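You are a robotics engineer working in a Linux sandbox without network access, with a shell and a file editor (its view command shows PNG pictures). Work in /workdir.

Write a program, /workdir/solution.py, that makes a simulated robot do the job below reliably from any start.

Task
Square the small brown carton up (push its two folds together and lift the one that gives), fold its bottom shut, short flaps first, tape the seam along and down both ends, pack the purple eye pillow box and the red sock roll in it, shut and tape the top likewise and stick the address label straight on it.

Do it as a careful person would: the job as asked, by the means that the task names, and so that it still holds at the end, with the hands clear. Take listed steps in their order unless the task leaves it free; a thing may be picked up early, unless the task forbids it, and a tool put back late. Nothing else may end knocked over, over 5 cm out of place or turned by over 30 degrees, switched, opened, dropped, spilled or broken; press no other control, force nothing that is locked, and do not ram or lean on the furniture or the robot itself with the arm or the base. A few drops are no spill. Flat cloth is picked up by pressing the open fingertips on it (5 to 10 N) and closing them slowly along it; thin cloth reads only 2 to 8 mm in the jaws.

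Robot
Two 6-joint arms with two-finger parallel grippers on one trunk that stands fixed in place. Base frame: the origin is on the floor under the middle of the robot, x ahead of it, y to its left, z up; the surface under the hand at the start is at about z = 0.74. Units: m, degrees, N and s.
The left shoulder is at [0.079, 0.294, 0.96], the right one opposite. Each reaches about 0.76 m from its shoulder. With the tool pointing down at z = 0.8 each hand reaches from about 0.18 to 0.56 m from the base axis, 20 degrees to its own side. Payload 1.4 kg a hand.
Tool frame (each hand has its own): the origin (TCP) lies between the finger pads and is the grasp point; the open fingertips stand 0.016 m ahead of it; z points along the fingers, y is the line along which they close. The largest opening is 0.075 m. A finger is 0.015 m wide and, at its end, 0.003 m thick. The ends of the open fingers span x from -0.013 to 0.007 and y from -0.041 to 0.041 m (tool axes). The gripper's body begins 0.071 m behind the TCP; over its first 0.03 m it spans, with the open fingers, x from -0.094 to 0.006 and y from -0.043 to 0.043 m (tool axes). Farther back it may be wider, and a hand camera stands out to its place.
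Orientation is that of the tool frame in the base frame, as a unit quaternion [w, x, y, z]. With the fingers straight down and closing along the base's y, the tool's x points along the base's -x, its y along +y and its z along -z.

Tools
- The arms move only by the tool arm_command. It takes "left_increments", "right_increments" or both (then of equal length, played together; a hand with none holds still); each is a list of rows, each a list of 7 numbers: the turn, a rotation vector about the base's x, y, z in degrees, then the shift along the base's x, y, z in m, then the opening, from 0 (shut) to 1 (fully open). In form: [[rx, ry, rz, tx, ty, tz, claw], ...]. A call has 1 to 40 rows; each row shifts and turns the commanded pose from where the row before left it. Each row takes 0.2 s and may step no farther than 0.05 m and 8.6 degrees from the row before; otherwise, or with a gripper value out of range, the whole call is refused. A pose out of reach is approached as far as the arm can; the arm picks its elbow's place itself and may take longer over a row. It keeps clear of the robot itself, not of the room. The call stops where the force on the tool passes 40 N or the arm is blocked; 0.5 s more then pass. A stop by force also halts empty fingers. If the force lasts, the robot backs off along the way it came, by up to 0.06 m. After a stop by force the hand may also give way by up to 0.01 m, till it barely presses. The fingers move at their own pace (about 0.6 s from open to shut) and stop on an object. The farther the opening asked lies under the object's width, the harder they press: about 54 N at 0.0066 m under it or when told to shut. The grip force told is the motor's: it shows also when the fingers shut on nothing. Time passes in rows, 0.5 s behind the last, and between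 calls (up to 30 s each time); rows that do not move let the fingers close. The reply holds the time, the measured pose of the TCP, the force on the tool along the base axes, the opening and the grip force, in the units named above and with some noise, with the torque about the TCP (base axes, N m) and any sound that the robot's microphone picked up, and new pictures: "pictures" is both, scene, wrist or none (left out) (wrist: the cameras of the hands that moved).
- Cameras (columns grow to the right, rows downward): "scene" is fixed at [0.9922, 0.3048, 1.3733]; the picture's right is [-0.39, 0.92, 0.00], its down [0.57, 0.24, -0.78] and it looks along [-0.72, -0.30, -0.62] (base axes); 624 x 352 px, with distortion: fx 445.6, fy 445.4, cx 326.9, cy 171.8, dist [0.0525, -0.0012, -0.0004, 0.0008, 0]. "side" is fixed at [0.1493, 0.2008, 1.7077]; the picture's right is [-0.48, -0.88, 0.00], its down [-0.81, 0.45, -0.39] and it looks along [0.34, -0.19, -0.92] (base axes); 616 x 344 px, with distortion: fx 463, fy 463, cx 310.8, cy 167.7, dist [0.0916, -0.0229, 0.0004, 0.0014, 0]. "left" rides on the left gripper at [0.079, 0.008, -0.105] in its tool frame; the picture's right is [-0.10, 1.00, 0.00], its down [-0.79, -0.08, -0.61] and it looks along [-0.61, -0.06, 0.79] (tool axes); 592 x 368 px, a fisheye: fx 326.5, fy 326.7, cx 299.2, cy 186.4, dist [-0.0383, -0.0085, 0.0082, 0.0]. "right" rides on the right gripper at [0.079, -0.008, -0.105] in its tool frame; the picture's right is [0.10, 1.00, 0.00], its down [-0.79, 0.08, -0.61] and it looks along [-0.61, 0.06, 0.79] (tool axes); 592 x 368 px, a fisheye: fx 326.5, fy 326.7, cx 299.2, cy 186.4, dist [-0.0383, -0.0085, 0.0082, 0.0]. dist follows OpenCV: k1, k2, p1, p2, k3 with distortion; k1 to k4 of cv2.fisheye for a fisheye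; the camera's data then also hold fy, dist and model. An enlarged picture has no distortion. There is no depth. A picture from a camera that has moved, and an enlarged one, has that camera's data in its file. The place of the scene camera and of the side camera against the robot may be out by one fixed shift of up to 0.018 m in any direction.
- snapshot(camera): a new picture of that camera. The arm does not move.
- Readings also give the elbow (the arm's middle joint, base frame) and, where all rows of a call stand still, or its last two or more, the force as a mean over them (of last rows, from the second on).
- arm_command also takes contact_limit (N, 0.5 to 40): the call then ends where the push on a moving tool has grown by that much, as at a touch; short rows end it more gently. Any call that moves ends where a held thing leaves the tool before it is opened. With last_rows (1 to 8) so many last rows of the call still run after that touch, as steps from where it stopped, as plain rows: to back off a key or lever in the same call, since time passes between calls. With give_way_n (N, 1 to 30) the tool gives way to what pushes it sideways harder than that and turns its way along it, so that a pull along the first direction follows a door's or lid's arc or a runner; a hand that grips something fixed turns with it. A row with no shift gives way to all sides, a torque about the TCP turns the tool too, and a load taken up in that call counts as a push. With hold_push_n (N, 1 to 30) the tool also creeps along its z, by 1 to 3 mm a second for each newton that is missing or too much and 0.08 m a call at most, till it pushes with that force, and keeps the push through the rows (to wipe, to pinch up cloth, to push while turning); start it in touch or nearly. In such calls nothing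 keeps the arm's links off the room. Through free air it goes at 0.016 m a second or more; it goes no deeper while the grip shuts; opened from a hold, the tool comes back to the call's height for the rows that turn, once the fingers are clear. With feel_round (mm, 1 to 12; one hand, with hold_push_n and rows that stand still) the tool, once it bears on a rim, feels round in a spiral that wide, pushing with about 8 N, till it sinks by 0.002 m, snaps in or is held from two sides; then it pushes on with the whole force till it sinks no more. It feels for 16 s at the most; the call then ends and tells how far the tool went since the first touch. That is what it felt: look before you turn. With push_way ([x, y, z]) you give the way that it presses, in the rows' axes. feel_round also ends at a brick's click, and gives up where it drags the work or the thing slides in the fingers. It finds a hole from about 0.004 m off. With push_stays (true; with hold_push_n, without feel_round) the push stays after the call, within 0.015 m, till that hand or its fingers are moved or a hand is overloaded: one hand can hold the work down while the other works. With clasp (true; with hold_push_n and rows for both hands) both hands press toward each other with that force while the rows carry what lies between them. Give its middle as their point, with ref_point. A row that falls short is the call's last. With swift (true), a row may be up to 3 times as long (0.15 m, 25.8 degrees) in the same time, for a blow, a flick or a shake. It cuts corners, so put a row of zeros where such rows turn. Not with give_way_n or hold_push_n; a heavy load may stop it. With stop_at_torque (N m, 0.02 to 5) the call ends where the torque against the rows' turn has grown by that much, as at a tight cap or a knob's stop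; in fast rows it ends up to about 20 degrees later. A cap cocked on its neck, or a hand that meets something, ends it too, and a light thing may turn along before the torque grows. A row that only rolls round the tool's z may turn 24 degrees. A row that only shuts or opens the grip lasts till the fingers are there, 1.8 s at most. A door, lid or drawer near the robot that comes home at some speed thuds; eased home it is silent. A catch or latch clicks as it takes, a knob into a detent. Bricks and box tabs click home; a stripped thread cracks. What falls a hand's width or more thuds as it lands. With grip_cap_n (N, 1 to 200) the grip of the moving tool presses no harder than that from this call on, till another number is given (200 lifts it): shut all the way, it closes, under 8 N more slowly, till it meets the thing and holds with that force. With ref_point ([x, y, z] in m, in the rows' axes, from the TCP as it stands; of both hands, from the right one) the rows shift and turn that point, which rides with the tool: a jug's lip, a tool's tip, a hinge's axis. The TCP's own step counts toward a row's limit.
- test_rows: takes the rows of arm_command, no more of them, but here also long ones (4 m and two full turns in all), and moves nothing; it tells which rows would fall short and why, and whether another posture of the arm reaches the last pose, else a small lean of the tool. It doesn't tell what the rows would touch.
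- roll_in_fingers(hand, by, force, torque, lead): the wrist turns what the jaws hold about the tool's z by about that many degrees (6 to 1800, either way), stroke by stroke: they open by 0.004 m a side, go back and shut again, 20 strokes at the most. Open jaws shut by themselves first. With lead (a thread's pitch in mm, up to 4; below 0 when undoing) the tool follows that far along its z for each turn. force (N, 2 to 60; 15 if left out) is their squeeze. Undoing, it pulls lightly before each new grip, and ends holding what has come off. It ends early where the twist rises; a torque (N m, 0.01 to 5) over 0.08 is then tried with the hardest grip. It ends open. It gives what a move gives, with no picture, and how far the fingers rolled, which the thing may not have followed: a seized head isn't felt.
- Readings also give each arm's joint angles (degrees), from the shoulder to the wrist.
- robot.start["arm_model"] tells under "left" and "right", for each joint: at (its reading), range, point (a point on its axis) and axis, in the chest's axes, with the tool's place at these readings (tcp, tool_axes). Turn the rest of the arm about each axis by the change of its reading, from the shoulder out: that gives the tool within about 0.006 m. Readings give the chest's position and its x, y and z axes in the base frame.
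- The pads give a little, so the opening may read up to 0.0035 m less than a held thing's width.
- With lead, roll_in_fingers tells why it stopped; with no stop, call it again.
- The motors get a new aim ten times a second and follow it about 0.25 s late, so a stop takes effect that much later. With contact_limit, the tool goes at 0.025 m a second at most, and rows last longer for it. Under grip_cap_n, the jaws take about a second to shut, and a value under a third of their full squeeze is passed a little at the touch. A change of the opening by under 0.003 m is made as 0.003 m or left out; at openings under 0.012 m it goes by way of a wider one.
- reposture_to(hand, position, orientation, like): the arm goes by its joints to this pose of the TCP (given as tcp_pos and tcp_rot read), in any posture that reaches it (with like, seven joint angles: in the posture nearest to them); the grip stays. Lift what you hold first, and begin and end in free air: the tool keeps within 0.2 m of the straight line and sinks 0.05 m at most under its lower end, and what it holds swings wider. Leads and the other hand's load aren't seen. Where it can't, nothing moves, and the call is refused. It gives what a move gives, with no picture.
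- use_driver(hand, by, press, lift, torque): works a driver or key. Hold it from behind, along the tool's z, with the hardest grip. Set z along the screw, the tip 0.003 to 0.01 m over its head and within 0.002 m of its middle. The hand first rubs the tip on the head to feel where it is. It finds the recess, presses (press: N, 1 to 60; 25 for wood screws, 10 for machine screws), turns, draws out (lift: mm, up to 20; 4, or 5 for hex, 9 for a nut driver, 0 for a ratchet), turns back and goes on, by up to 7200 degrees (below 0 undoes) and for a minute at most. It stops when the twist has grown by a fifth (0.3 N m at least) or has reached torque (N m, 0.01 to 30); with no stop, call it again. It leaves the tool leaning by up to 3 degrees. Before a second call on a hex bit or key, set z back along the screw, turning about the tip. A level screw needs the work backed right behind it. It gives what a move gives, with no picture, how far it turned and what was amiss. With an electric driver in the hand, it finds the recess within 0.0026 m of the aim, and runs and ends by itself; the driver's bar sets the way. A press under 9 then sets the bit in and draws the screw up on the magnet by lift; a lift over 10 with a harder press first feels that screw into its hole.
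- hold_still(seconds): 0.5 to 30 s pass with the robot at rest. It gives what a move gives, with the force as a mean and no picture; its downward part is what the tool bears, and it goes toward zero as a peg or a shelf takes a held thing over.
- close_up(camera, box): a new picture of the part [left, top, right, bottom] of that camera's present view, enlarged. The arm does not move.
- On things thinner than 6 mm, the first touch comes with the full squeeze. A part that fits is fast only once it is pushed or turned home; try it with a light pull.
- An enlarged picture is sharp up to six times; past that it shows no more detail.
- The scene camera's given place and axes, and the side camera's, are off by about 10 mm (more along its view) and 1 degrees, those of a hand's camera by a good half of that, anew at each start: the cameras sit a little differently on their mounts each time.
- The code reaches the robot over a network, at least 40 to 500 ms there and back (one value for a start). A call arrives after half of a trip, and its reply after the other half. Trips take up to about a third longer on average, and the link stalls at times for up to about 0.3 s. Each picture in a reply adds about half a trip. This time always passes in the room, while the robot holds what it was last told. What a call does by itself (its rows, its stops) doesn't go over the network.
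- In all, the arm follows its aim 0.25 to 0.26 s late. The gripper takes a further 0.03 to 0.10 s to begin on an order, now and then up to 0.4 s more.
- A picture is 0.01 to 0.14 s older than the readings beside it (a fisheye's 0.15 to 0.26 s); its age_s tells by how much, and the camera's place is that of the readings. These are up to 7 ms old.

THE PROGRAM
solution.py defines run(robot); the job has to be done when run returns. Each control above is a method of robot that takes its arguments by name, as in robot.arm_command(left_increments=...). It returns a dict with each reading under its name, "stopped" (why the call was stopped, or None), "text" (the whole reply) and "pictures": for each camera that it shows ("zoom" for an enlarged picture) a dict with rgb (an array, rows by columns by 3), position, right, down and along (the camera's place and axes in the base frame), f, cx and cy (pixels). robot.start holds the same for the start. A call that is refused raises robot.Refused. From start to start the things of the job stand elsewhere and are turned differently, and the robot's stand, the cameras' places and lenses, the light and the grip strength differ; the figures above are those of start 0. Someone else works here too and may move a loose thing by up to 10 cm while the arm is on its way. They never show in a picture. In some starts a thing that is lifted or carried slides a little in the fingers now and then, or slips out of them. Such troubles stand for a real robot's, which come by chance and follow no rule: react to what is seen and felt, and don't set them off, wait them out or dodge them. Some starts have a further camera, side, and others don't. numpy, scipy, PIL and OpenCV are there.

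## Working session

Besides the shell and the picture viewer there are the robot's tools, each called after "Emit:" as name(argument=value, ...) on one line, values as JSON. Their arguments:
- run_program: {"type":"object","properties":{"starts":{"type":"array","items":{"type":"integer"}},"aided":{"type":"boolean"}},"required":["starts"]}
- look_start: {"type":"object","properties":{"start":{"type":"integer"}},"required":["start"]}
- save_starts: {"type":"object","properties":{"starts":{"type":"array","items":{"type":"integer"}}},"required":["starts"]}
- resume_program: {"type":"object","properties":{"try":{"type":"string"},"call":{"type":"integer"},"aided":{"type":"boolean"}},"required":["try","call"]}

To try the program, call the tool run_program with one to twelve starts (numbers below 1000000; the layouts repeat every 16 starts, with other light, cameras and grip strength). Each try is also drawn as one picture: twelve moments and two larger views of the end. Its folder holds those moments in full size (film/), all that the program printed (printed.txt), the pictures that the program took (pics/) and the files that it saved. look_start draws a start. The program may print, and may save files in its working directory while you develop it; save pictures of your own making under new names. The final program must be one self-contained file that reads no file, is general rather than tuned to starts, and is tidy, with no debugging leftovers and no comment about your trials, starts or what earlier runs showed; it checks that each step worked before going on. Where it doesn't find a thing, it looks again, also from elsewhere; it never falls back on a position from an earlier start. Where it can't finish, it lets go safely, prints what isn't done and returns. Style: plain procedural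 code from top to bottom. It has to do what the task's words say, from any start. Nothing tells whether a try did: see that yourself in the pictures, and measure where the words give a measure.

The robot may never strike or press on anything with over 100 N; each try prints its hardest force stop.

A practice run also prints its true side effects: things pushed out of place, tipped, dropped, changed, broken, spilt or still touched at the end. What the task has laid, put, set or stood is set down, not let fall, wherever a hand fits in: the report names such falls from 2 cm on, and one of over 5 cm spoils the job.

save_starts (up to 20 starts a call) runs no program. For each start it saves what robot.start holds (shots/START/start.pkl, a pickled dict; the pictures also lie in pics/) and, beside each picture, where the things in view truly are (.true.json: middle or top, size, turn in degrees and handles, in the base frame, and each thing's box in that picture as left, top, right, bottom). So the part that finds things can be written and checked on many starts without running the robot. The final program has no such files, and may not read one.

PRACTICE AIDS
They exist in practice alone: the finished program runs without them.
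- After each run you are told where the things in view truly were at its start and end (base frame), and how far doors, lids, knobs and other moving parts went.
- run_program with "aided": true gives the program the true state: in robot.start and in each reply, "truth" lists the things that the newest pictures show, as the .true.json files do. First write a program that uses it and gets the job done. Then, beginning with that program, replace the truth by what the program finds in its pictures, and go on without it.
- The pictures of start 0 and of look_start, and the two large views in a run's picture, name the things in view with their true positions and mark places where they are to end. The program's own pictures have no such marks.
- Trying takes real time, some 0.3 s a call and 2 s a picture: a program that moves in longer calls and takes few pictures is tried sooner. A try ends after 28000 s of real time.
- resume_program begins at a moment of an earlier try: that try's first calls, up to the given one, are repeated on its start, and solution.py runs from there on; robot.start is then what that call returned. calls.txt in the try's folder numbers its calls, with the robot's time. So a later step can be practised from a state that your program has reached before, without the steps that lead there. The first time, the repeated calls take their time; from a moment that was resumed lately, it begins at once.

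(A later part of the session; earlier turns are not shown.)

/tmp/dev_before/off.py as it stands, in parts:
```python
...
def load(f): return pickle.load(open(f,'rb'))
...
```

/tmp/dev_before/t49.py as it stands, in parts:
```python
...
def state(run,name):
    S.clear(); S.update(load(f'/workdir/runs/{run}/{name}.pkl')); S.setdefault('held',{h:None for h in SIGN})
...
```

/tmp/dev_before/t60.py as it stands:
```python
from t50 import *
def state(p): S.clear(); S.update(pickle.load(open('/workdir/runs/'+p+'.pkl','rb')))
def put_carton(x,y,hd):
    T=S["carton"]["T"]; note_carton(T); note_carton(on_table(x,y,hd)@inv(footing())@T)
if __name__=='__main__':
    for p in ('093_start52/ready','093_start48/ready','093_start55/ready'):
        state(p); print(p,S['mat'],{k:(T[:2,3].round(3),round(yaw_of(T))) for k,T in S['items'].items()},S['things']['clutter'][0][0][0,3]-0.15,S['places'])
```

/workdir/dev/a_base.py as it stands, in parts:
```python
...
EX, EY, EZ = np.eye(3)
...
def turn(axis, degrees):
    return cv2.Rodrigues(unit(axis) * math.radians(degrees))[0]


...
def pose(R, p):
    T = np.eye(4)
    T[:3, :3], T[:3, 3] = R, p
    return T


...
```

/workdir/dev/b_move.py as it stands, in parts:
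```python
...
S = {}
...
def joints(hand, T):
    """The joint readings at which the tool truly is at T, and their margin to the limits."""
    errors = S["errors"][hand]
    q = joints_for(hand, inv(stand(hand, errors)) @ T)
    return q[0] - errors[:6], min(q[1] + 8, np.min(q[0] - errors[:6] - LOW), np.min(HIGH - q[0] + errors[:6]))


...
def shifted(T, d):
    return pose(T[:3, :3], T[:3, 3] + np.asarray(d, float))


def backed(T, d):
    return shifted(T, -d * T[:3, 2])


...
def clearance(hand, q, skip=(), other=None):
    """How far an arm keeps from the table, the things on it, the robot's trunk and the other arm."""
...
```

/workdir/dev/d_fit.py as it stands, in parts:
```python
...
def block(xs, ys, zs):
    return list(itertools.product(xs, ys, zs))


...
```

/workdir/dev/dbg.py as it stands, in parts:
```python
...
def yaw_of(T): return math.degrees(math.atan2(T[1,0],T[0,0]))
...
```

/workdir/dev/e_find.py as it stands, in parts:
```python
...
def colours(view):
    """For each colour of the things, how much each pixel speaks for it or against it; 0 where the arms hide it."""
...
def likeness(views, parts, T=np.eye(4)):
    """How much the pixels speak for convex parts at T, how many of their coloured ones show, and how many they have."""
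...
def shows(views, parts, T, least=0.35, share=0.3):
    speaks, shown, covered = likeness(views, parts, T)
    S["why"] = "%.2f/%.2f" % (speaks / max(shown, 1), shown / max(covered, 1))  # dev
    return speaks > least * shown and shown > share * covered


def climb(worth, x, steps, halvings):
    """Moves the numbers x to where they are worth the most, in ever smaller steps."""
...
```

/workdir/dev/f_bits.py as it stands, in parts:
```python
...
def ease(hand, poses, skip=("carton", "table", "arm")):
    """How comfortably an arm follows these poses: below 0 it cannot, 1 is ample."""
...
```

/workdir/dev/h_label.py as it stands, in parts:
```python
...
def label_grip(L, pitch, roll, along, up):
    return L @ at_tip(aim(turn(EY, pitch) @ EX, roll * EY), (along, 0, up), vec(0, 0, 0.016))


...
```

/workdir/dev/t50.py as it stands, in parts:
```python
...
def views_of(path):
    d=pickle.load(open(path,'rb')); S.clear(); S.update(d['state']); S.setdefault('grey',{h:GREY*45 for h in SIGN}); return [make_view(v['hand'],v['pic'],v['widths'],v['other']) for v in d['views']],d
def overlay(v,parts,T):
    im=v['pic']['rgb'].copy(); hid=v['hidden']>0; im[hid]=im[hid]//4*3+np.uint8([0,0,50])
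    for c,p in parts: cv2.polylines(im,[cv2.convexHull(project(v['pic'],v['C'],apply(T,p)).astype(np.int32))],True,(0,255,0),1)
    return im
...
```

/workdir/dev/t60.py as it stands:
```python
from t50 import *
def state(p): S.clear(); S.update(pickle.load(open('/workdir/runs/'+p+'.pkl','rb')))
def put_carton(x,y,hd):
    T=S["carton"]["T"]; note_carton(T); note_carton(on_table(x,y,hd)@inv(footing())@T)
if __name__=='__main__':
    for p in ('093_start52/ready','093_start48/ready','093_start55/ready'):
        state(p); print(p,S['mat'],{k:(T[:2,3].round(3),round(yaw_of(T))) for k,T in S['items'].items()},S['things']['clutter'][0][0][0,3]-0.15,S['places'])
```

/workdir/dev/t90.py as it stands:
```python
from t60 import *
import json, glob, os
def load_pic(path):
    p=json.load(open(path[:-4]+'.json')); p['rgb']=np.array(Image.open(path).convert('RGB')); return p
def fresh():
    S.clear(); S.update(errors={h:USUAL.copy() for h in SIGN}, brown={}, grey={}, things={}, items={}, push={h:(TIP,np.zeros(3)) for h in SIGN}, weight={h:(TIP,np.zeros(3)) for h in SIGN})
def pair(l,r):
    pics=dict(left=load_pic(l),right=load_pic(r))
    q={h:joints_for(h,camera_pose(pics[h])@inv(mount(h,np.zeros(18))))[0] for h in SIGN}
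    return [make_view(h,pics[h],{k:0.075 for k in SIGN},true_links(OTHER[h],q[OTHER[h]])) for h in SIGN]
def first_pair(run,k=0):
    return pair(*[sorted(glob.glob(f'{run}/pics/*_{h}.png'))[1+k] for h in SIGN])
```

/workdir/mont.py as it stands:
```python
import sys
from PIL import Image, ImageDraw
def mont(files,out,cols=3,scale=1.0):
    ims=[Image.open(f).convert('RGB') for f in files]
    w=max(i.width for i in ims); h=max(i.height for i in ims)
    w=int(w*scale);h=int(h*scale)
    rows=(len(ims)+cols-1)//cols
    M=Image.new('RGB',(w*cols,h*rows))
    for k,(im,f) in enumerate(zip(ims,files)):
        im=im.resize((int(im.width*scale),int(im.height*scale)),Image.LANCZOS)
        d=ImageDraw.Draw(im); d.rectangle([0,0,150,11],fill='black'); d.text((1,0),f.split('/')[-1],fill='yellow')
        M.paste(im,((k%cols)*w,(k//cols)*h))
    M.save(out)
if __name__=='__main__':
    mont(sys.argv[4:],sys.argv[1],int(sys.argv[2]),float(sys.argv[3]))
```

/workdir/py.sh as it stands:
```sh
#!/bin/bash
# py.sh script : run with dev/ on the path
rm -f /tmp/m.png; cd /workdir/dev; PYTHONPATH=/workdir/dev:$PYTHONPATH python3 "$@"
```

```bash
cd /workdir && cat dev/i_job.py; grep -n "def unmoved" -B42 -A22 dev/h_pack.py dev/f_bits.py dev/*.py | head -120 | cut -d- -f3- | head -90
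```

```text
# ---------------------------------------------------------------- the job

def plan_bench():
    """Chooses where the carton is squared, shut and packed: on the table, before the leaflet, and where the arms do best."""
    x, T = float(np.clip(S["mat"][0] - 0.08, 0.425, 0.465)), S["carton"]["T"]
    nearer = min(x, S["mat"][0] + 0.015)
    S["places"] = dict(standing=(nearer, -0.125, 42), bottom=(nearer, -0.135, 44), rolling=(nearer, -0.03, 0),
                       packing=(nearer, 0.01, 42), top=(x, -0.135, 43.5))
    here, best = (*middle()[:2], heading(T)), (-1, None)
    loose = {name: S["things"].pop(name) for name in ("gun", "sock", "box")}
    places = itertools.product(np.clip(S["mat"][0] + vec(-0.025, -0.005), 0.36, 0.48), (-0.05, -0.09, -0.13), (20, 10, 0))
    for place in [here] * int(here[1] < -0.02) + list(places):
        cost = 0.1 * (place is not here) - place[1]
        if 0.55 - cost > best[0]:
            note_carton(flat_pose(*place), 90)
            rating = min(wall_way(S["carton"]["T"], hand, lean)[0] for hand, lean in (("left", 0.7), ("right", 1)))
            rating = min(rating, plan_stand_up([((42, nearer, -0.125), 0)])[0], 0.55)
            best = max(best, (rating - cost, place), key=lambda b: b[0])
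    S["things"].update(loose)
    note_carton(T, 2)
    print("bench", round(best[0], 2), np.round(best[1], 3), best[1] is here)  # dev
    if best[1] is None:
        raise Trouble("there is no room to work on the carton")
    S["places"]["flat"] = best[1]


def room_needed():
    """Slabs round where the carton will stand and pass, and round the hands that will square it."""
    needed = [(on_table(*place), vec(0.08, 0.115, 0.25)) for name, place in S["places"].items() if name != "flat"]
    if S["carton"]["skew"] < 25:
        needed += [(T, vec(0.127, 0.185, 0.03)) for T in places_between(footing(), on_table(*S["places"]["flat"]))]
        claws = dict(S["claw"])
        S["claw"].update(left=0.0, right=0.0)
        for hand, lean, radius in (("left", 0.7, 0.012), ("right", 1, 0.166)):
            balls = arm_at(hand, wall_way(flat_pose(*S["places"]["flat"]), hand, lean)[1](0, radius))
            needed += [(pose(np.eye(3), ball[:3]), np.full(3, 0.75 * ball[3])) for ball in balls]
        S["claw"] = claws
    return needed


def clear_bench(least=0.25):
    """Lays the gun ready for the grip that tapes, and moves what lies where the carton will be worked on."""
    for name in ("gun", "sock", "box"):
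        if name in S["things"] and spot_rating(name, S["items"][name], room_needed()) < least:
            place = free_spot(name, room_needed())
            if place is not None:
                carry(name, place)


def prepare():
    calibrate()
    survey()
    S.setdefault("home", S["items"]["gun"])
    plan_bench()


def open_carton():
    """Squares the carton up and stands it with its bottom end upward."""
    see_carton()
    if S["carton"]["skew"] < 25:
        bring(*S["places"]["flat"], near=0.02, straight=4)
    if not stands():
        if abs(S["carton"]["skew"] - 90) > 6:
            square_up()
        stand_up(*S["places"]["standing"])


def put_gun_back():
    """Lays the gun where it was found, sliding the carton out of the way where need be."""
    def free():
        others = [slab for name in ("sock", "box", "carton") for slab in S["things"].get(name, [])]
        return min(room(balls_at("gun", S["home"]), others) / 0.02, best_grip("gun", [S["home"]])[0] + 0.3)

    for _ in range(3):
        far, turned = gap(locate("gun"), S["home"])
        if far < 0.025 and turned < 15:
            return
        print("home free", round(free(), 2))  # dev
        if stands():
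            bring(*S["places"]["packing"], near=0.04, straight=15, suits=lambda: free() > 0.4)
        if free() < 0:
            raise Trouble("something lies in the gun's place")
        carry("gun", S["home"])
    raise Trouble("the gun is not back in its place")


def withdraw():
    for hand in SIGN:
        travel(hand, rest_pose(hand))


def let_go():
    """Lifts both hands out of whatever they touch, sets down what they hold, and finds what they have lost."""
    relax(SIGN)
    S["goal"] = {hand: tool(hand) for hand in SIGN}
    for hand in SIGN:
        if not S["held"][hand] and S["load"][hand] is None and S["reply"][hand + "_grip_width"] < 0.06:
            move({}, {hand: S["reply"][hand + "_grip_width"] / 0.075 + 0.1}, wait=3, grip_cap_n=200)
        for back, up in ((0.015, 0.005), (0.015, 0.015)) + ((0, 0.025),) * 6:
            T = raised(hand, backed(S["goal"][hand], back), up)
            if (tip(hand)[2] < (1.01 if "carton" not in S else carton_corners(S["carton"]["T"])[:, 2].max() + 0.08)
                    and joints(hand, T)[1] > 2 and clearance(hand, joints(hand, T)[0], ("carton", "table", *HANDS)) > -0.01):
                move({hand: T}, step=0.01)
    if "carton" in S and stands():
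        S["things"]["carton"][12:] = [(shifted(seam(), FLAP / 2 * EZ), vec(LENGTH, WIDTH, FLAP) / 2)]
    for hand in SIGN:
        name = S["held"][hand] and S["held"][hand][0]
        if name and holds(name):
            put(name, S["items"][name])
        elif name:
            unload(hand)
            if name == "gun" or S["carton"]["T"][2, 2] < 0.5 or not lies_inside(name):
                search([name])
    withdraw()


STEPS = [("finding the things", prepare), ("making room", clear_bench), ("squaring the carton up", open_carton),
         ("folding the bottom shut", shut_end), ("taping the bottom", tape_end), ("turning the carton over", turn_over),
         ("packing the box", lambda: pack("box")), ("packing the sock roll", lambda: pack("sock")),
         ("folding the top shut", shut_end), ("taping the top", tape_end), ("sticking the label on", stick_label),
         ("putting the gun back", put_gun_back)]


def attempt(step, tries):
    """Does a step, letting go and starting it anew where it goes wrong; returns what went wrong last, or None."""
    for k in range(tries):
        try:
            if k:
                let_go()
            return step()
        except (Trouble, S["robot"].Refused, ValueError, TypeError, IndexError) as trouble:
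            why = str(trouble)
            tell_trouble(trouble)  # dev
    return why


def run(robot):
    begin(robot)
    for n, (_, step) in enumerate(STEPS):
        why = attempt(step, 5)
        if why:
            print(f"Not done, as {why}: {', '.join(what for what, _ in STEPS[n:])}.")
            if attempt(let_go, 2) is None and "home" in S:
                attempt(put_gun_back, 1)
            break
    if attempt(withdraw, 3):
        print("Not done: taking the hands away.")

def best_grip(name, places, grips=None):
    """The grip that suits a thing best at all these places, with its rating."""
    hand = HANDS[name]
    if grips is None and name == "gun":
        grips = [gun_grip(-1, lean, -0.055, 0.004) for lean in (20, 5, 35)]
    elif grips is None:
        grips = [bar_grip(end, tilt, offset) for offset in (0, 0.02, -0.02, 0.04, -0.04) for tilt in (0, 15, -15, 30, -30) for end in (1, -1)]
    claw, S["claw"][hand], best = S["claw"][hand], JAWS[name][0], (-9, None)
    for n, K in enumerate(grips):
        if n < 10 or best[0] < 0.3:
            rating = min(ease(hand, [G @ K, backed(G @ K, 0.07)], ("table", "arm", name)) for G in places)
            best = max(best, (rating - (n % 10 + n // 10) / 100, K), key=lambda b: b[0])
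    S["claw"][hand] = claw
    return best


def hold(name, K):
    """Notes that a hand holds a thing with this grip."""
    hand = HANDS[name]
    S["things"].pop(name, None)
    S["held"][hand], S["load"][hand] = (name, K), balls_at(name, inv(K))
    S["weight"][hand] = apply(inv(K), GUN_MIDDLE), GUN_WEIGHT * EZ * (name == "gun")


def unload(hand):
    S["held"][hand], S["load"][hand], S["weight"][hand] = None, None, (TIP, np.zeros(3))


def holds(name):
    return 0.6 < S["reply"][HANDS[name] + "_grip_width"] / JAWS[name][1] < 1.35


def shift_seen(name, view, G):
    """How far from G, along its own axes, a picture from close by shows a thing; far off where it does not show."""
    parts = SHAPES[name] if name != "gun" else SHAPES["gun"][2:] + HANDLE
    x = climb(lambda x: likeness([view], parts, G @ pose(np.eye(3), (*x, 0)))[0], np.zeros(2), (0.012, 0.008), 5)[1]
    seen = shows([view], parts, G @ pose(np.eye(3), (*x, 0)), 0.15, 0.15)
    tell_shift(name, view, G, x)  # dev
    return vec(*x, 0) if seen else np.ones(3)


dev/f_bits.py:80:def unmoved(name, glare=1.8):
    """Whether a thing still lies where it was seen; along the gun's shiny handle that shows less surely, by glare times."""
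    return np.linalg.norm(shift_seen(name, look(HANDS[name]), S["items"][name]) / (glare if name == "gun" else 1, 1, 1)) < 0.014


def shift_held(name, K):
    """How far from its place for this grip the hand's camera sees the box or the sock roll, or the hub of the gun."""
    view = look(HANDS[name])
    G = view["T"] @ inv(K)
    if name != "gun":
        return shift_seen(name, view, G) * EX
    if K[0, 0] < 0:
        return np.zeros(3)
    return climb(lambda d: likeness([view], SHAPES["gun"][2:], G @ pose(np.eye(3), d))[0], np.zeros(3), (0.004, 0.002, 0.004), 4)[1] * (1, 0, 1)


def check_grip(name, most):
    """Sees whether the held thing has slid or swung between the jaws, and notes and returns the grip as it is now."""
    K = S["held"][HANDS[name]][1]
    slid = shift_held(name, K) - S["first shift"]
    print("  slid", name, (slid * 1000).round(1), S["reply"][HANDS[name] + "_grip_width"])  # dev
    if holds(name) and np.linalg.norm(slid) < 0.12:
        sunk = np.clip(slid[2], -0.02, 0.02)


def best_grip(name, places, grips=None):
    """The grip that suits a thing best at all these places, with its rating."""
    hand = HANDS[name]
    if grips is None and name == "gun":
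        grips = [gun_grip(-1, lean, -0.055, 0.004) for lean in (20, 5, 35)]
    elif grips is None:
        grips = [bar_grip(end, tilt, offset) for offset in (0, 0.02, -0.02, 0.04, -0.04) for tilt in (0, 15, -15, 30, -30) for end in (1, -1)]
    claw, S["claw"][hand], best = S["claw"][hand], JAWS[name][0], (-9, None)
    for n, K in enumerate(grips):
        if n < 10 or best[0] < 0.3:
            rating = min(ease(hand, [G @ K, backed(G @ K, 0.07)], ("table", "arm", name)) for G in places)
            best = max(best, (rating - (n % 10 + n // 10) / 100, K), key=lambda b: b[0])
    S["claw"][hand] = claw
    return best


def hold(name, K):
    """Notes that a hand holds a thing with this grip."""
    hand = HANDS[name]
    S["things"].pop(name, None)
    S["held"][hand], S["load"][hand] = (name, K), balls_at(name, inv(K))
    S["weight"][hand] = apply(inv(K), GUN_MIDDLE), GUN_WEIGHT * EZ * (name == "gun")
```

```bash
cd /workdir && cat > /tmp/lab.py <<'EOF'
from t90 import *
import re
rows=[];ims=[]
for f in sorted(glob.glob('/workdir/runs/1[23]*/label.pkl')):
    run=f.split('/')[-2]; state(run+'/label')
    vs=sorted(glob.glob(f'/workdir/runs/{run}/v_c*.pkl'))
    log=open(f'/workdir/runs/{run}/log.txt').read()
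    m=re.findall(r'label seen (\[.*?\]).*\nlabel \(array\((\[.*?\])\), (-?[\d.]+)',log)
    if not m or 'label' not in S: continue
    # the views of the label step
    part=log[:log.rfind('label seen')]
    best=None
    for v in vs[::-1][:4]:
        views=views_of(v)
        D=S['carton']['T']@S['label']
        paper=[("paper", block((-0.057, 0.057), (-0.038, 0.038), (0,)))]
        ok=shows(views,paper,D,0.5)
        if ok: best=views
        elif best: break
    if best is None: print(run,'none'); continue
    rows.append((run,best,D,m[-1]))
pickle.dump([(r,[{k:v[k] for k in v if k!='colours'} for v in vs],D,m,pickle.load(open(f'/workdir/runs/{r}/label.pkl','rb'))) for r,vs,D,m in rows],open('/tmp/lab.pkl','wb'))
print(len(rows))
EOF
grep -n "def views_of" -A14 dev/*.py | head -30; grep -n "def make_view" -A32 dev/c_cam.py dev/d_fit.py dev/e_cal.py | cut -d- -f3-
```

```text
dev/t50.py:3:def views_of(path):
dev/t50.py-4-    d=pickle.load(open(path,'rb')); S.clear(); S.update(d['state']); S.setdefault('grey',{h:GREY*45 for h in SIGN}); return [make_view(v['hand'],v['pic'],v['widths'],v['other']) for v in d['views']],d
dev/t50.py-5-def overlay(v,parts,T):
dev/t50.py-6-    im=v['pic']['rgb'].copy(); hid=v['hidden']>0; im[hid]=im[hid]//4*3+np.uint8([0,0,50])
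dev/t50.py-7-    for c,p in parts: cv2.polylines(im,[cv2.convexHull(project(v['pic'],v['C'],apply(T,p)).astype(np.int32))],True,(0,255,0),1)
dev/t50.py-8-    return im
dev/t50.py-9-if __name__=='__main__':
dev/t50.py-10-    ims=[]
dev/t50.py-11-    for f in ('079_start34/v_hgun','078_start34/v_hgun'):
dev/t50.py-12-        (v,),d=views_of(f'/workdir/runs/{f}.pkl'); ims.append(overlay(v,SHAPES['gun'],S['items']['gun']))
dev/t50.py-13-    Image.fromarray(np.hstack(ims)).save('/tmp/a.png')
dev/e_cal.py:31:def make_view(hand, pic, widths, other):
    """A hand camera's picture with its true pose, how much each pixel looks like card, and what the arms hide."""
    q = joints_for(hand, camera_pose(pic) @ inv(mount(hand, np.zeros(18))))[0]
    T = true_links(hand, q)[-1]
    C = T @ mount(hand, S["errors"][hand])
    parts = [apply(T, p) for p in gripper_parts(widths[hand])[:5]]
    parts += [apply(other[6], p) for p in gripper_parts(widths[OTHER[hand]])]
    parts += [box_corners((other[3] @ pose(np.eye(3), (0.04, 0, 0.02)), vec(0.075, 0.04, 0.06))),
              box_corners((other[2] @ pose(np.eye(3), (0.12, 0, 0.05)), vec(0.16, 0.04, 0.045)))]
    arms = hull_mask(pic, C, parts)
    rgb = balanced(hand, pic["rgb"], arms)
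    view = dict(hand=hand, pic=pic, q=q, T=T, C=C, arms=arms, rgb=rgb, tint=tint(cv2.GaussianBlur(rgb, (0, 0), 1)),
                tone=np.log(pic["rgb"].astype(np.float32) + 25), hidden=grow(arms, 20).astype(np.float32))
    view.update(widths=widths, other=other)  # dev
    if hand in S["brown"]:
        rate_card(view)
    return view


def rate_card(view):
    off = (view["tint"] - S["brown"][view["hand"]]) / (0.085, 0.13)
    view["like"] = np.exp(-0.5 * (off ** 2).sum(2)).astype(np.float32)
    grey = (view["like"] < 0.1) & (off[..., 0] > -5.5) & (off[..., 0] < 0) & (view["rgb"].max(2) < 125)
    slack = 8 if S["errors"][view["hand"]][15:].any() else 22
    view["hidden"] = grow(grow(view["arms"], slack) & grey | (cv2.erode(view["arms"], np.ones((2 * slack, 2 * slack))) > 0), 3).astype(np.float32)


def look(hand):
    pic = S["robot"].snapshot(camera=hand)["pictures"][hand]
    other = true_links(OTHER[hand], read_joints(S["reply"], OTHER[hand]))
    return make_view(hand, pic, {h: S["reply"][h + "_grip_width"] for h in SIGN}, other)
```

```bash
cd /workdir && cat > /tmp/lab.py <<'EOF'
from t90 import *
import re
rows=[]
paper=[("paper", block((-0.057, 0.057), (-0.038, 0.038), (0,)))]
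for f in sorted(glob.glob('/workdir/runs/1[23]*/label.pkl')):
    run=f.split('/')[-2]; state(run+'/label')
    if 'label' not in S: continue
    keep=dict(S); D=S['carton']['T']@S['label']
    vs=sorted(glob.glob(f'/workdir/runs/{run}/v_c*.pkl'))
    log=open(f'/workdir/runs/{run}/log.txt').read()
    m=re.findall(r'label seen (\[.*?\]).*\nlabel \(array\((\[.*?\])\), (-?[\d.]+)',log)
    best=None
    for v in vs[::-1][:5]:
        views,d=views_of(v)
        if 'label' not in S: break
        best=views[:2]; brown=S['brown']
    if best is None or not m: print(run,'none'); continue
    rows.append((run,best,D,m[-1],brown))
pickle.dump(rows,open('/tmp/lab.pkl','wb'))
print(len(rows))
EOF
./py.sh /tmp/lab.py
cat > /tmp/lab2.py <<'EOF'
from t90 import *
rows=pickle.load(open('/tmp/lab.pkl','rb')); fresh()
paper=[("paper", block((-0.057, 0.057), (-0.038, 0.038), (0,)))]
ring=[("card", block((-0.067, 0.067), (-0.043, 0.048), (0,)))]
out=[];ims=[]
for run,views,D,m,brown in rows:
    S['brown']=brown; r=[]
    for mode in range(4):
        for v in views:
            v.pop('colours',None); c=colours(v)
            if mode in(1,3): c['paper']=np.minimum(c['paper'],-c['orange']/0.6)
        parts=paper if mode<2 else ring+paper
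        _,x=climb(lambda x: likeness(views,parts,D@pose(turn(EZ,x[2]),(x[0],x[1],0)))[0],np.zeros(3),(0.008,0.008,6),4)
        r.append(x[2])
        if mode==1: x1=x
    out.append(r+[float(m[2])])
    if abs(r[0])>4 or abs(r[1])>3:
        for v in views:
            im=overlay(v,paper,D@pose(turn(EZ,x1[2]),(x1[0],x1[1],0)))[40:260,170:430]
            ims+= [im, np.repeat((np.clip(colours(v)['paper']*150+100,0,255)).astype(np.uint8)[40:260,170:430,None],3,2)]
out=np.array(out); print(out[:,:4].T-out[:,4]); print('rms',np.sqrt(((out[:,:4]-out[:,4:])**2).mean(0)),'max',np.abs(out[:,:4]).max(0))
ims=ims[:24]
while len(ims)%8: ims.append(ims[0]*0)
Image.fromarray(np.vstack([np.hstack(ims[i:i+8]) for i in range(0,len(ims),8)])).save('/tmp/m.png')
EOF
./py.sh /tmp/lab2.py
```

```text
45
[[ 0.6  -0.05  0.35  1.4  -1.    0.45 -4.7  11.7  -0.45  0.2  -0.25  1.4   0.1   6.4  -0.7   0.5   1.4  -0.45  0.1  -0.85  0.05  0.75  0.25  2.1   6.2   0.7  -0.85  1.3  -0.6   5.7  -0.15 -0.7
   0.8   0.4  -0.3  -0.3   1.15 -0.1   4.    0.05  6.4  -0.6  -0.9  -1.6   0.4 ]
 [-0.9  -0.8   0.35 -0.85 -1.   -0.3   0.55  0.45 -1.2  -0.55 -0.25  1.4   0.1  -0.35 -0.7   0.5  -0.1  -0.45  0.1  -0.85 -0.7   0.75  0.25 -0.15  0.2   0.7  -0.85 -0.2   0.15 -0.3  -0.15 -0.7
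   1.55 -0.35 -0.3  -1.05  1.15 -0.1   1.    0.05  0.4  -0.6  -0.9  -0.85  1.9 ]
 [ 0.6  -0.05  1.1   1.4  -1.    0.45  1.3   0.45 -0.45  0.2  -1.   -0.85  1.6   0.4  -0.7   1.25 -0.1  -0.45  0.1  -0.1   0.05 -0.75  0.25  2.1   0.2  -0.05 -0.1  -0.2  -0.6  -0.3  -0.9  -0.7
   0.8  -0.35 -0.3  -0.3  -0.35 -0.1  -0.5   0.8  -0.35 -0.6  -0.15 -0.1   1.15]
 [ 0.6  -0.8  -1.15  1.4  -1.    0.45  1.3   0.45 -0.45  0.2   0.5  -0.1   1.6   0.4  -0.7   0.5  -0.1  -0.45  0.1  -0.1   0.05  0.    0.25  2.1   0.2  -0.05 -0.1   0.55 -0.6  -0.3  -0.9  -0.7
   1.55 -0.35 -0.3  -1.05  3.4  -0.1  -0.5   0.8   0.4  -0.6  -0.9  -0.85 -1.1 ]]
rms [2.7984 0.734  0.7345 0.914 ] max [12.    3.    2.25  3.75]
```

View /tmp/m.png

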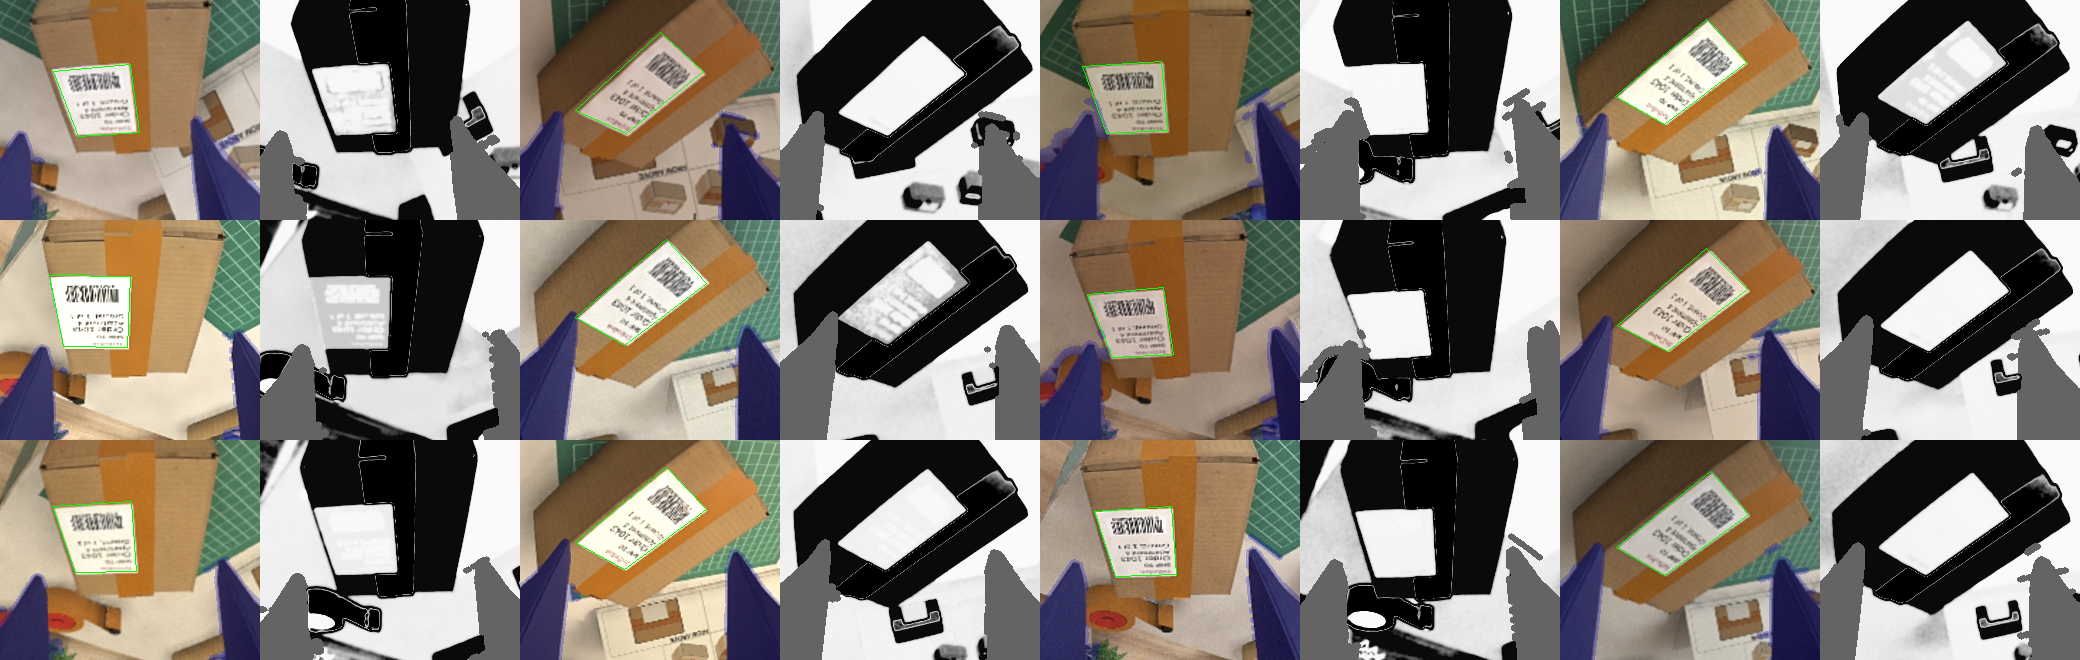

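View /workdir/runs/131_start200/film.png

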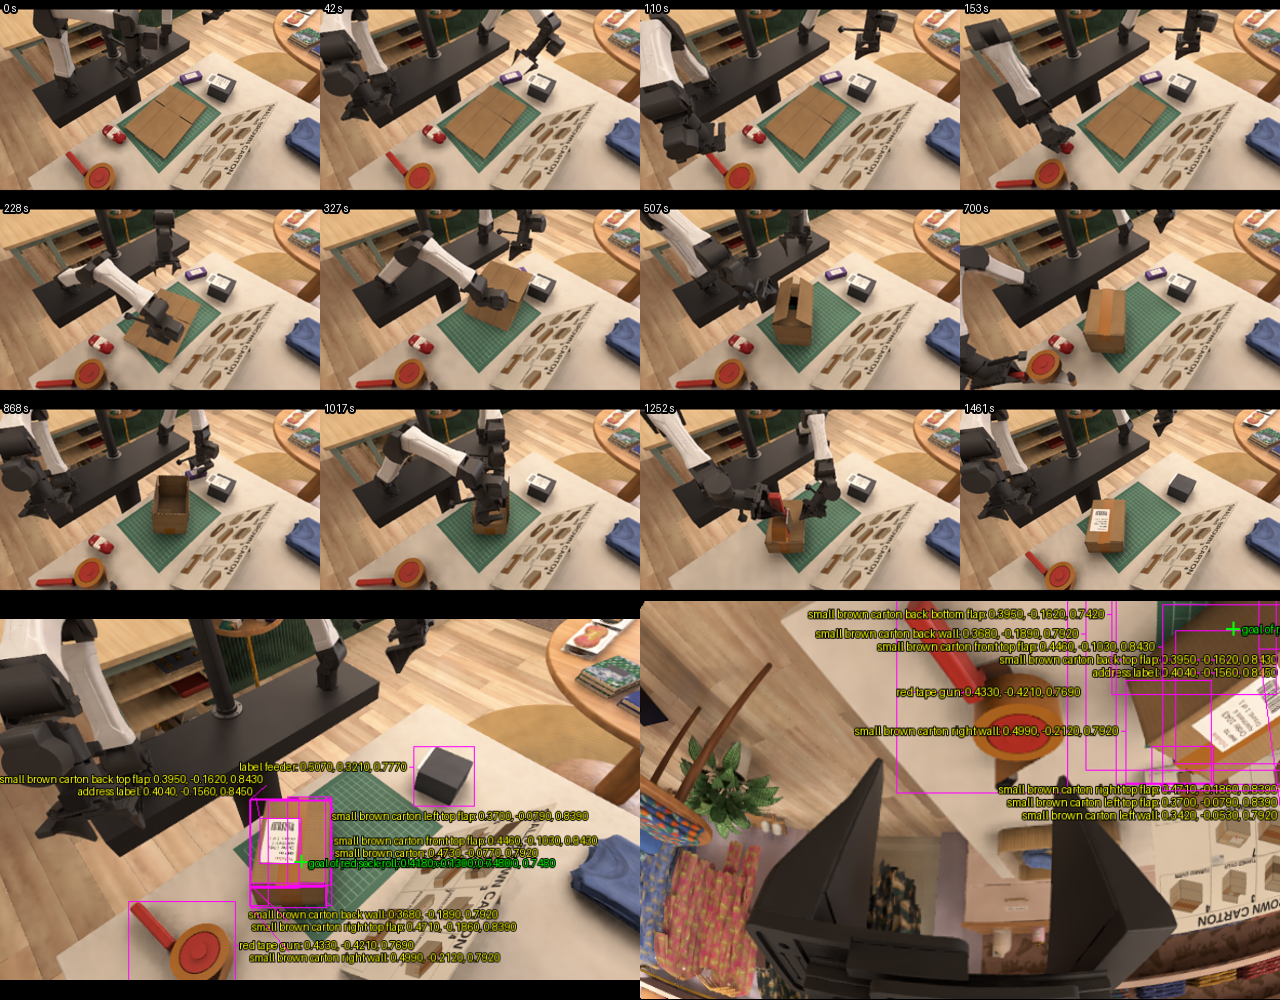

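```bash
cd /workdir; ls runs/131_start200/pics/*.png | sed 's/.*\///' | awk -F_ '$1>440 && $1<680' | tr '\n' ' '; echo; ls runs/131_start207/pics/*.png | sed 's/.*\///' | awk -F_ '$1>400 && $1<660' | tr '\n' ' '
```

```text
451_left.png 453_right.png 472_left.png 474_right.png 485_left.png 487_right.png 489_left.png 491_right.png 494_left.png 497_left.png 499_left.png 503_left.png 509_left.png 522_left.png 524_left.png 526_right.png 530_right.png 532_right.png 534_right.png 536_right.png 540_right.png 553_left.png 556_left.png 558_right.png 560_right.png 589_left.png 591_right.png 593_right.png 644_left.png 646_right.png 648_right.png 651_left.png 653_right.png 655_right.png 677_left.png 679_right.png 
409_left.png 411_right.png 430_left.png 432_right.png 444_left.png 446_right.png 448_left.png 450_right.png 453_left.png 456_left.png 458_left.png 460_left.png 465_left.png 478_left.png 480_left.png 483_right.png 486_right.png 489_right.png 491_right.png 493_right.png 497_right.png 511_left.png 513_left.png 515_right.png 517_right.png 546_left.png 548_right.png 550_right.png 606_left.png 608_right.png 610_right.png 613_left.png 615_right.png 617_right.png 640_left.png 642_right.png 658_left.png 
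```

```bash
cd /workdir && a=runs/131_start200/pics; b=runs/131_start207/pics; python3 mont.py /tmp/m.png 4 0.7 $a/522_left.png $a/553_left.png $a/556_left.png $a/558_right.png $b/478_left.png $b/511_left.png $b/513_left.png $b/515_right.png
```

```text
(no output)
```

View /tmp/m.png

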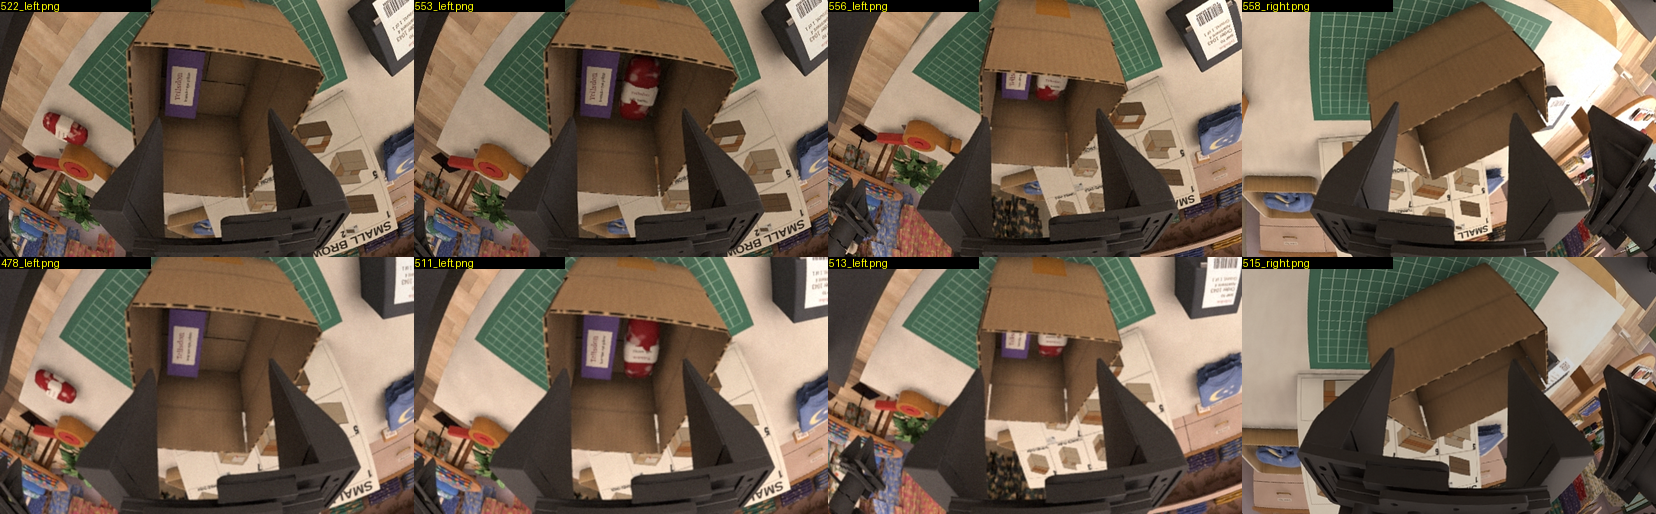

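```bash
cd /workdir; cat > /tmp/lv.py <<'EOF'
from t90 import *
seen=set()
for f in sorted(glob.glob('/workdir/runs/1[123]*/label.pkl'))[::-1]:
    run=f.split('/')[-2]; lay=int(run.split('start')[1])%16
    if (lay,run[:3]) in seen or sum(l==lay for l,_ in seen)>1: continue
    seen.add((lay,run[:3])); state(run+'/label'); L=S['items']['label']; S['claw']['left']=0.5; S['load']['left']=None
    r=[]
    for roll in (-1,1):
        for pitch in (35,45):
            T=label_grip(L,pitch,roll,-0.043,0)
            r.append([ease('left',[T,B],('label','arm')) for B in (backed(T,0.04),shifted(T,-0.03*L[:3,0]),shifted(T,-0.04*L[:3,0]))])
    T=label_grip(L,35,-1,-0.043,0); B=shifted(T,-0.04*L[:3,0])
    print(lay,run,L[:2,3].round(2),round(yaw_of(L)),np.round(r,1).tolist(),'clr',round(clearance('left',joints('left',B)[0],('arm',)),3),round(clearance('left',joints('left',backed(T,0.04))[0],('arm',)),3))
EOF
./py.sh /tmp/lv.py | sort -n; grep -n "def ease" -A12 dev/*.py | cut -d- -f3-
```

```text
0 120_start128 [0.52 0.3 ] -1 [[0.8, 0.8, 0.7], [1.0, 1.0, 1.0], [0.8, 0.8, 0.7], [1.0, 1.0, 1.0]] clr 0.022 0.031
0 126_start176 [0.52 0.3 ] -1 [[0.8, 0.8, 0.7], [1.0, 1.0, 1.0], [0.8, 0.8, 0.7], [1.0, 1.0, 1.0]] clr 0.022 0.031
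1 115_start97 [0.59 0.33] -4 [[1.0, 1.0, 1.0], [1.0, 1.0, 1.0], [1.0, 1.0, 1.0], [1.0, 1.0, 1.0]] clr 0.022 0.031
1 126_start177 [0.59 0.33] -4 [[1.0, 1.0, 1.0], [1.0, 1.0, 1.0], [1.0, 1.0, 1.0], [1.0, 1.0, 1.0]] clr 0.022 0.031
2 120_start130 [0.5  0.45] -15 [[1.0, 1.0, 1.0], [1.0, 1.0, 1.0], [-1.8, -1.8, -1.9], [-1.9, -1.9, -2.0]] clr 0.022 0.031
2 130_start2 [0.5  0.45] -14 [[1.0, 1.0, 1.0], [1.1, 1.0, 1.0], [-1.8, -1.8, -1.9], [-1.9, -1.9, -2.0]] clr 0.022 0.031
3 126_start179 [0.53 0.46] -21 [[1.0, 1.0, 1.0], [1.0, 1.0, 1.0], [-2.2, -2.2, -2.3], [-2.3, -2.3, -2.4]] clr 0.022 0.031
3 130_start1027 [0.53 0.45] -23 [[1.0, 1.0, 1.0], [1.0, 1.0, 1.0], [-2.3, -2.3, -2.4], [-2.4, -2.4, -2.5]] clr 0.022 0.031
4 122_start132 [0.53 0.3 ] 0 [[0.9, 0.9, 0.8], [1.0, 1.0, 1.0], [0.9, 0.9, 0.8], [1.0, 1.0, 1.0]] clr 0.022 0.031
4 130_start4 [0.53 0.3 ] 0 [[0.9, 0.9, 0.8], [1.0, 1.0, 1.0], [0.9, 0.9, 0.8], [1.0, 1.0, 1.0]] clr 0.022 0.031
5 122_start133 [0.52 0.35] 11 [[0.6, 0.6, 0.5], [1.0, 1.0, 0.9], [0.8, 0.8, 0.7], [1.0, 1.0, 1.0]] clr 0.022 0.031
5 126_start181 [0.52 0.35] 11 [[0.6, 0.6, 0.5], [1.0, 1.0, 0.9], [0.8, 0.8, 0.7], [1.0, 1.0, 1.0]] clr 0.022 0.031
6 122_start134 [0.51 0.37] 1 [[0.7, 0.7, 0.6], [1.0, 1.0, 1.0], [0.4, 0.4, 0.3], [1.0, 0.8, 0.7]] clr 0.022 0.031
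6 130_start6 [0.51 0.37] 2 [[0.7, 0.7, 0.6], [1.0, 1.0, 1.0], [0.4, 0.4, 0.3], [0.9, 0.8, 0.7]] clr 0.022 0.031
7 126_start183 [0.69 0.47] 4 [[1.0, 1.0, 1.0], [1.0, 1.0, 1.0], [0.8, 0.8, 0.8], [0.8, 0.8, 0.7]] clr 0.022 0.031
7 130_start87 [0.7  0.47] 4 [[1.0, 1.0, 1.0], [1.0, 1.0, 1.0], [0.8, 0.8, 0.8], [0.8, 0.8, 0.7]] clr 0.022 0.031
8 126_start184 [0.49 0.31] 12 [[0.3, 0.3, 0.2], [0.8, 0.7, 0.6], [0.7, 0.7, 0.6], [1.0, 1.0, 1.0]] clr 0.022 0.031
8 130_start88 [0.49 0.31] 12 [[0.3, 0.3, 0.2], [0.8, 0.7, 0.6], [0.8, 0.7, 0.7], [1.0, 1.0, 1.0]] clr 0.022 0.031
9 122_start137 [0.5  0.44] 1 [[1.0, 1.0, 1.0], [1.0, 1.0, 1.0], [0.5, 0.5, 0.4], [0.4, 0.4, 0.4]] clr 0.022 0.031
9 126_start185 [0.5  0.44] 1 [[1.0, 1.0, 1.0], [1.0, 1.0, 1.0], [0.5, 0.5, 0.5], [0.4, 0.4, 0.4]] clr 0.022 0.031
10 122_start138 [0.45 0.29] 4 [[-1.1, -1.1, -1.2], [0.4, 0.3, 0.2], [0.2, 0.2, 0.1], [0.7, 0.5, 0.4]] clr -0.001 0.007
10 130_start1034 [0.45 0.29] 4 [[-1.2, -1.2, -1.3], [0.4, 0.2, 0.1], [0.1, 0.1, -1.0], [0.6, 0.4, 0.3]] clr -0.003 0.005
11 122_start139 [0.52 0.37] -10 [[1.0, 1.0, 1.0], [1.0, 1.0, 1.0], [0.3, 0.3, 0.3], [0.2, 0.2, 0.2]] clr 0.022 0.031
11 126_start187 [0.52 0.36] -10 [[1.0, 1.0, 1.0], [1.0, 1.0, 1.0], [0.3, 0.3, 0.3], [0.3, 0.3, 0.2]] clr 0.022 0.031
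12 126_start188 [0.61 0.48] -12 [[1.0, 1.0, 1.0], [1.1, 1.1, 1.1], [-1.0, -1.0, -1.0], [-1.2, -1.2, -1.2]] clr 0.022 0.031
12 130_start172 [0.61 0.48] -12 [[1.0, 1.0, 1.0], [1.1, 1.1, 1.1], [-1.0, -1.0, -1.1], [-1.2, -1.2, -1.2]] clr 0.022 0.031
13 122_start141 [0.49 0.32] -29 [[1.0, 1.0, 1.0], [1.0, 1.0, 1.0], [-1.6, -1.5, -1.6], [-1.6, -1.6, -1.7]] clr 0.022 0.031
13 126_start189 [0.49 0.32] -28 [[1.0, 1.0, 1.0], [1.0, 1.0, 1.0], [-1.5, -1.5, -1.6], [-1.6, -1.6, -1.7]] clr 0.022 0.031
14 122_start142 [0.56 0.49] 11 [[1.0, 1.0, 1.0], [1.0, 1.0, 1.0], [1.0, 1.0, 1.0], [1.0, 1.0, 1.0]] clr 0.022 0.031
14 126_start190 [0.56 0.49] 11 [[1.0, 1.0, 1.0], [1.0, 1.0, 1.0], [1.0, 1.0, 1.0], [1.0, 1.0, 1.0]] clr 0.022 0.031
15 122_start143 [0.47 0.34] -18 [[1.0, 1.0, 1.0], [1.0, 1.0, 1.0], [-1.1, -1.1, -1.1], [-1.1, -1.2, -1.2]] clr 0.022 0.031
15 130_start191 [0.47 0.34] -18 [[1.0, 1.0, 1.0], [1.0, 1.0, 1.0], [-1.1, -1.1, -1.2], [-1.2, -1.2, -1.2]] clr 0.022 0.031
dev/f_bits.py:15:def ease(hand, poses, skip=("carton", "table", "arm")):
    """How comfortably an arm follows these poses: below 0 it cannot, 1 is ample."""
    found = [joints(hand, T) for T in poses]
    margin = min(m for _, m in found)
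    jump = max([np.abs(a[0] - b[0]).max() for a, b in zip(found, found[1:])], default=0)
    if margin < 4 or jump > 70:
        return min(margin - 4, 70 - jump) / 20 - 1
    return min((margin - 4) / 20, (min(clearance(hand, q, skip) for q, _ in found) - 0.005) / 0.02, 1) + margin / 1000


def balls_at(name, T):
    return np.c_[apply(T, BALLS[name][:, :3]), BALLS[name][:, 3]]
```

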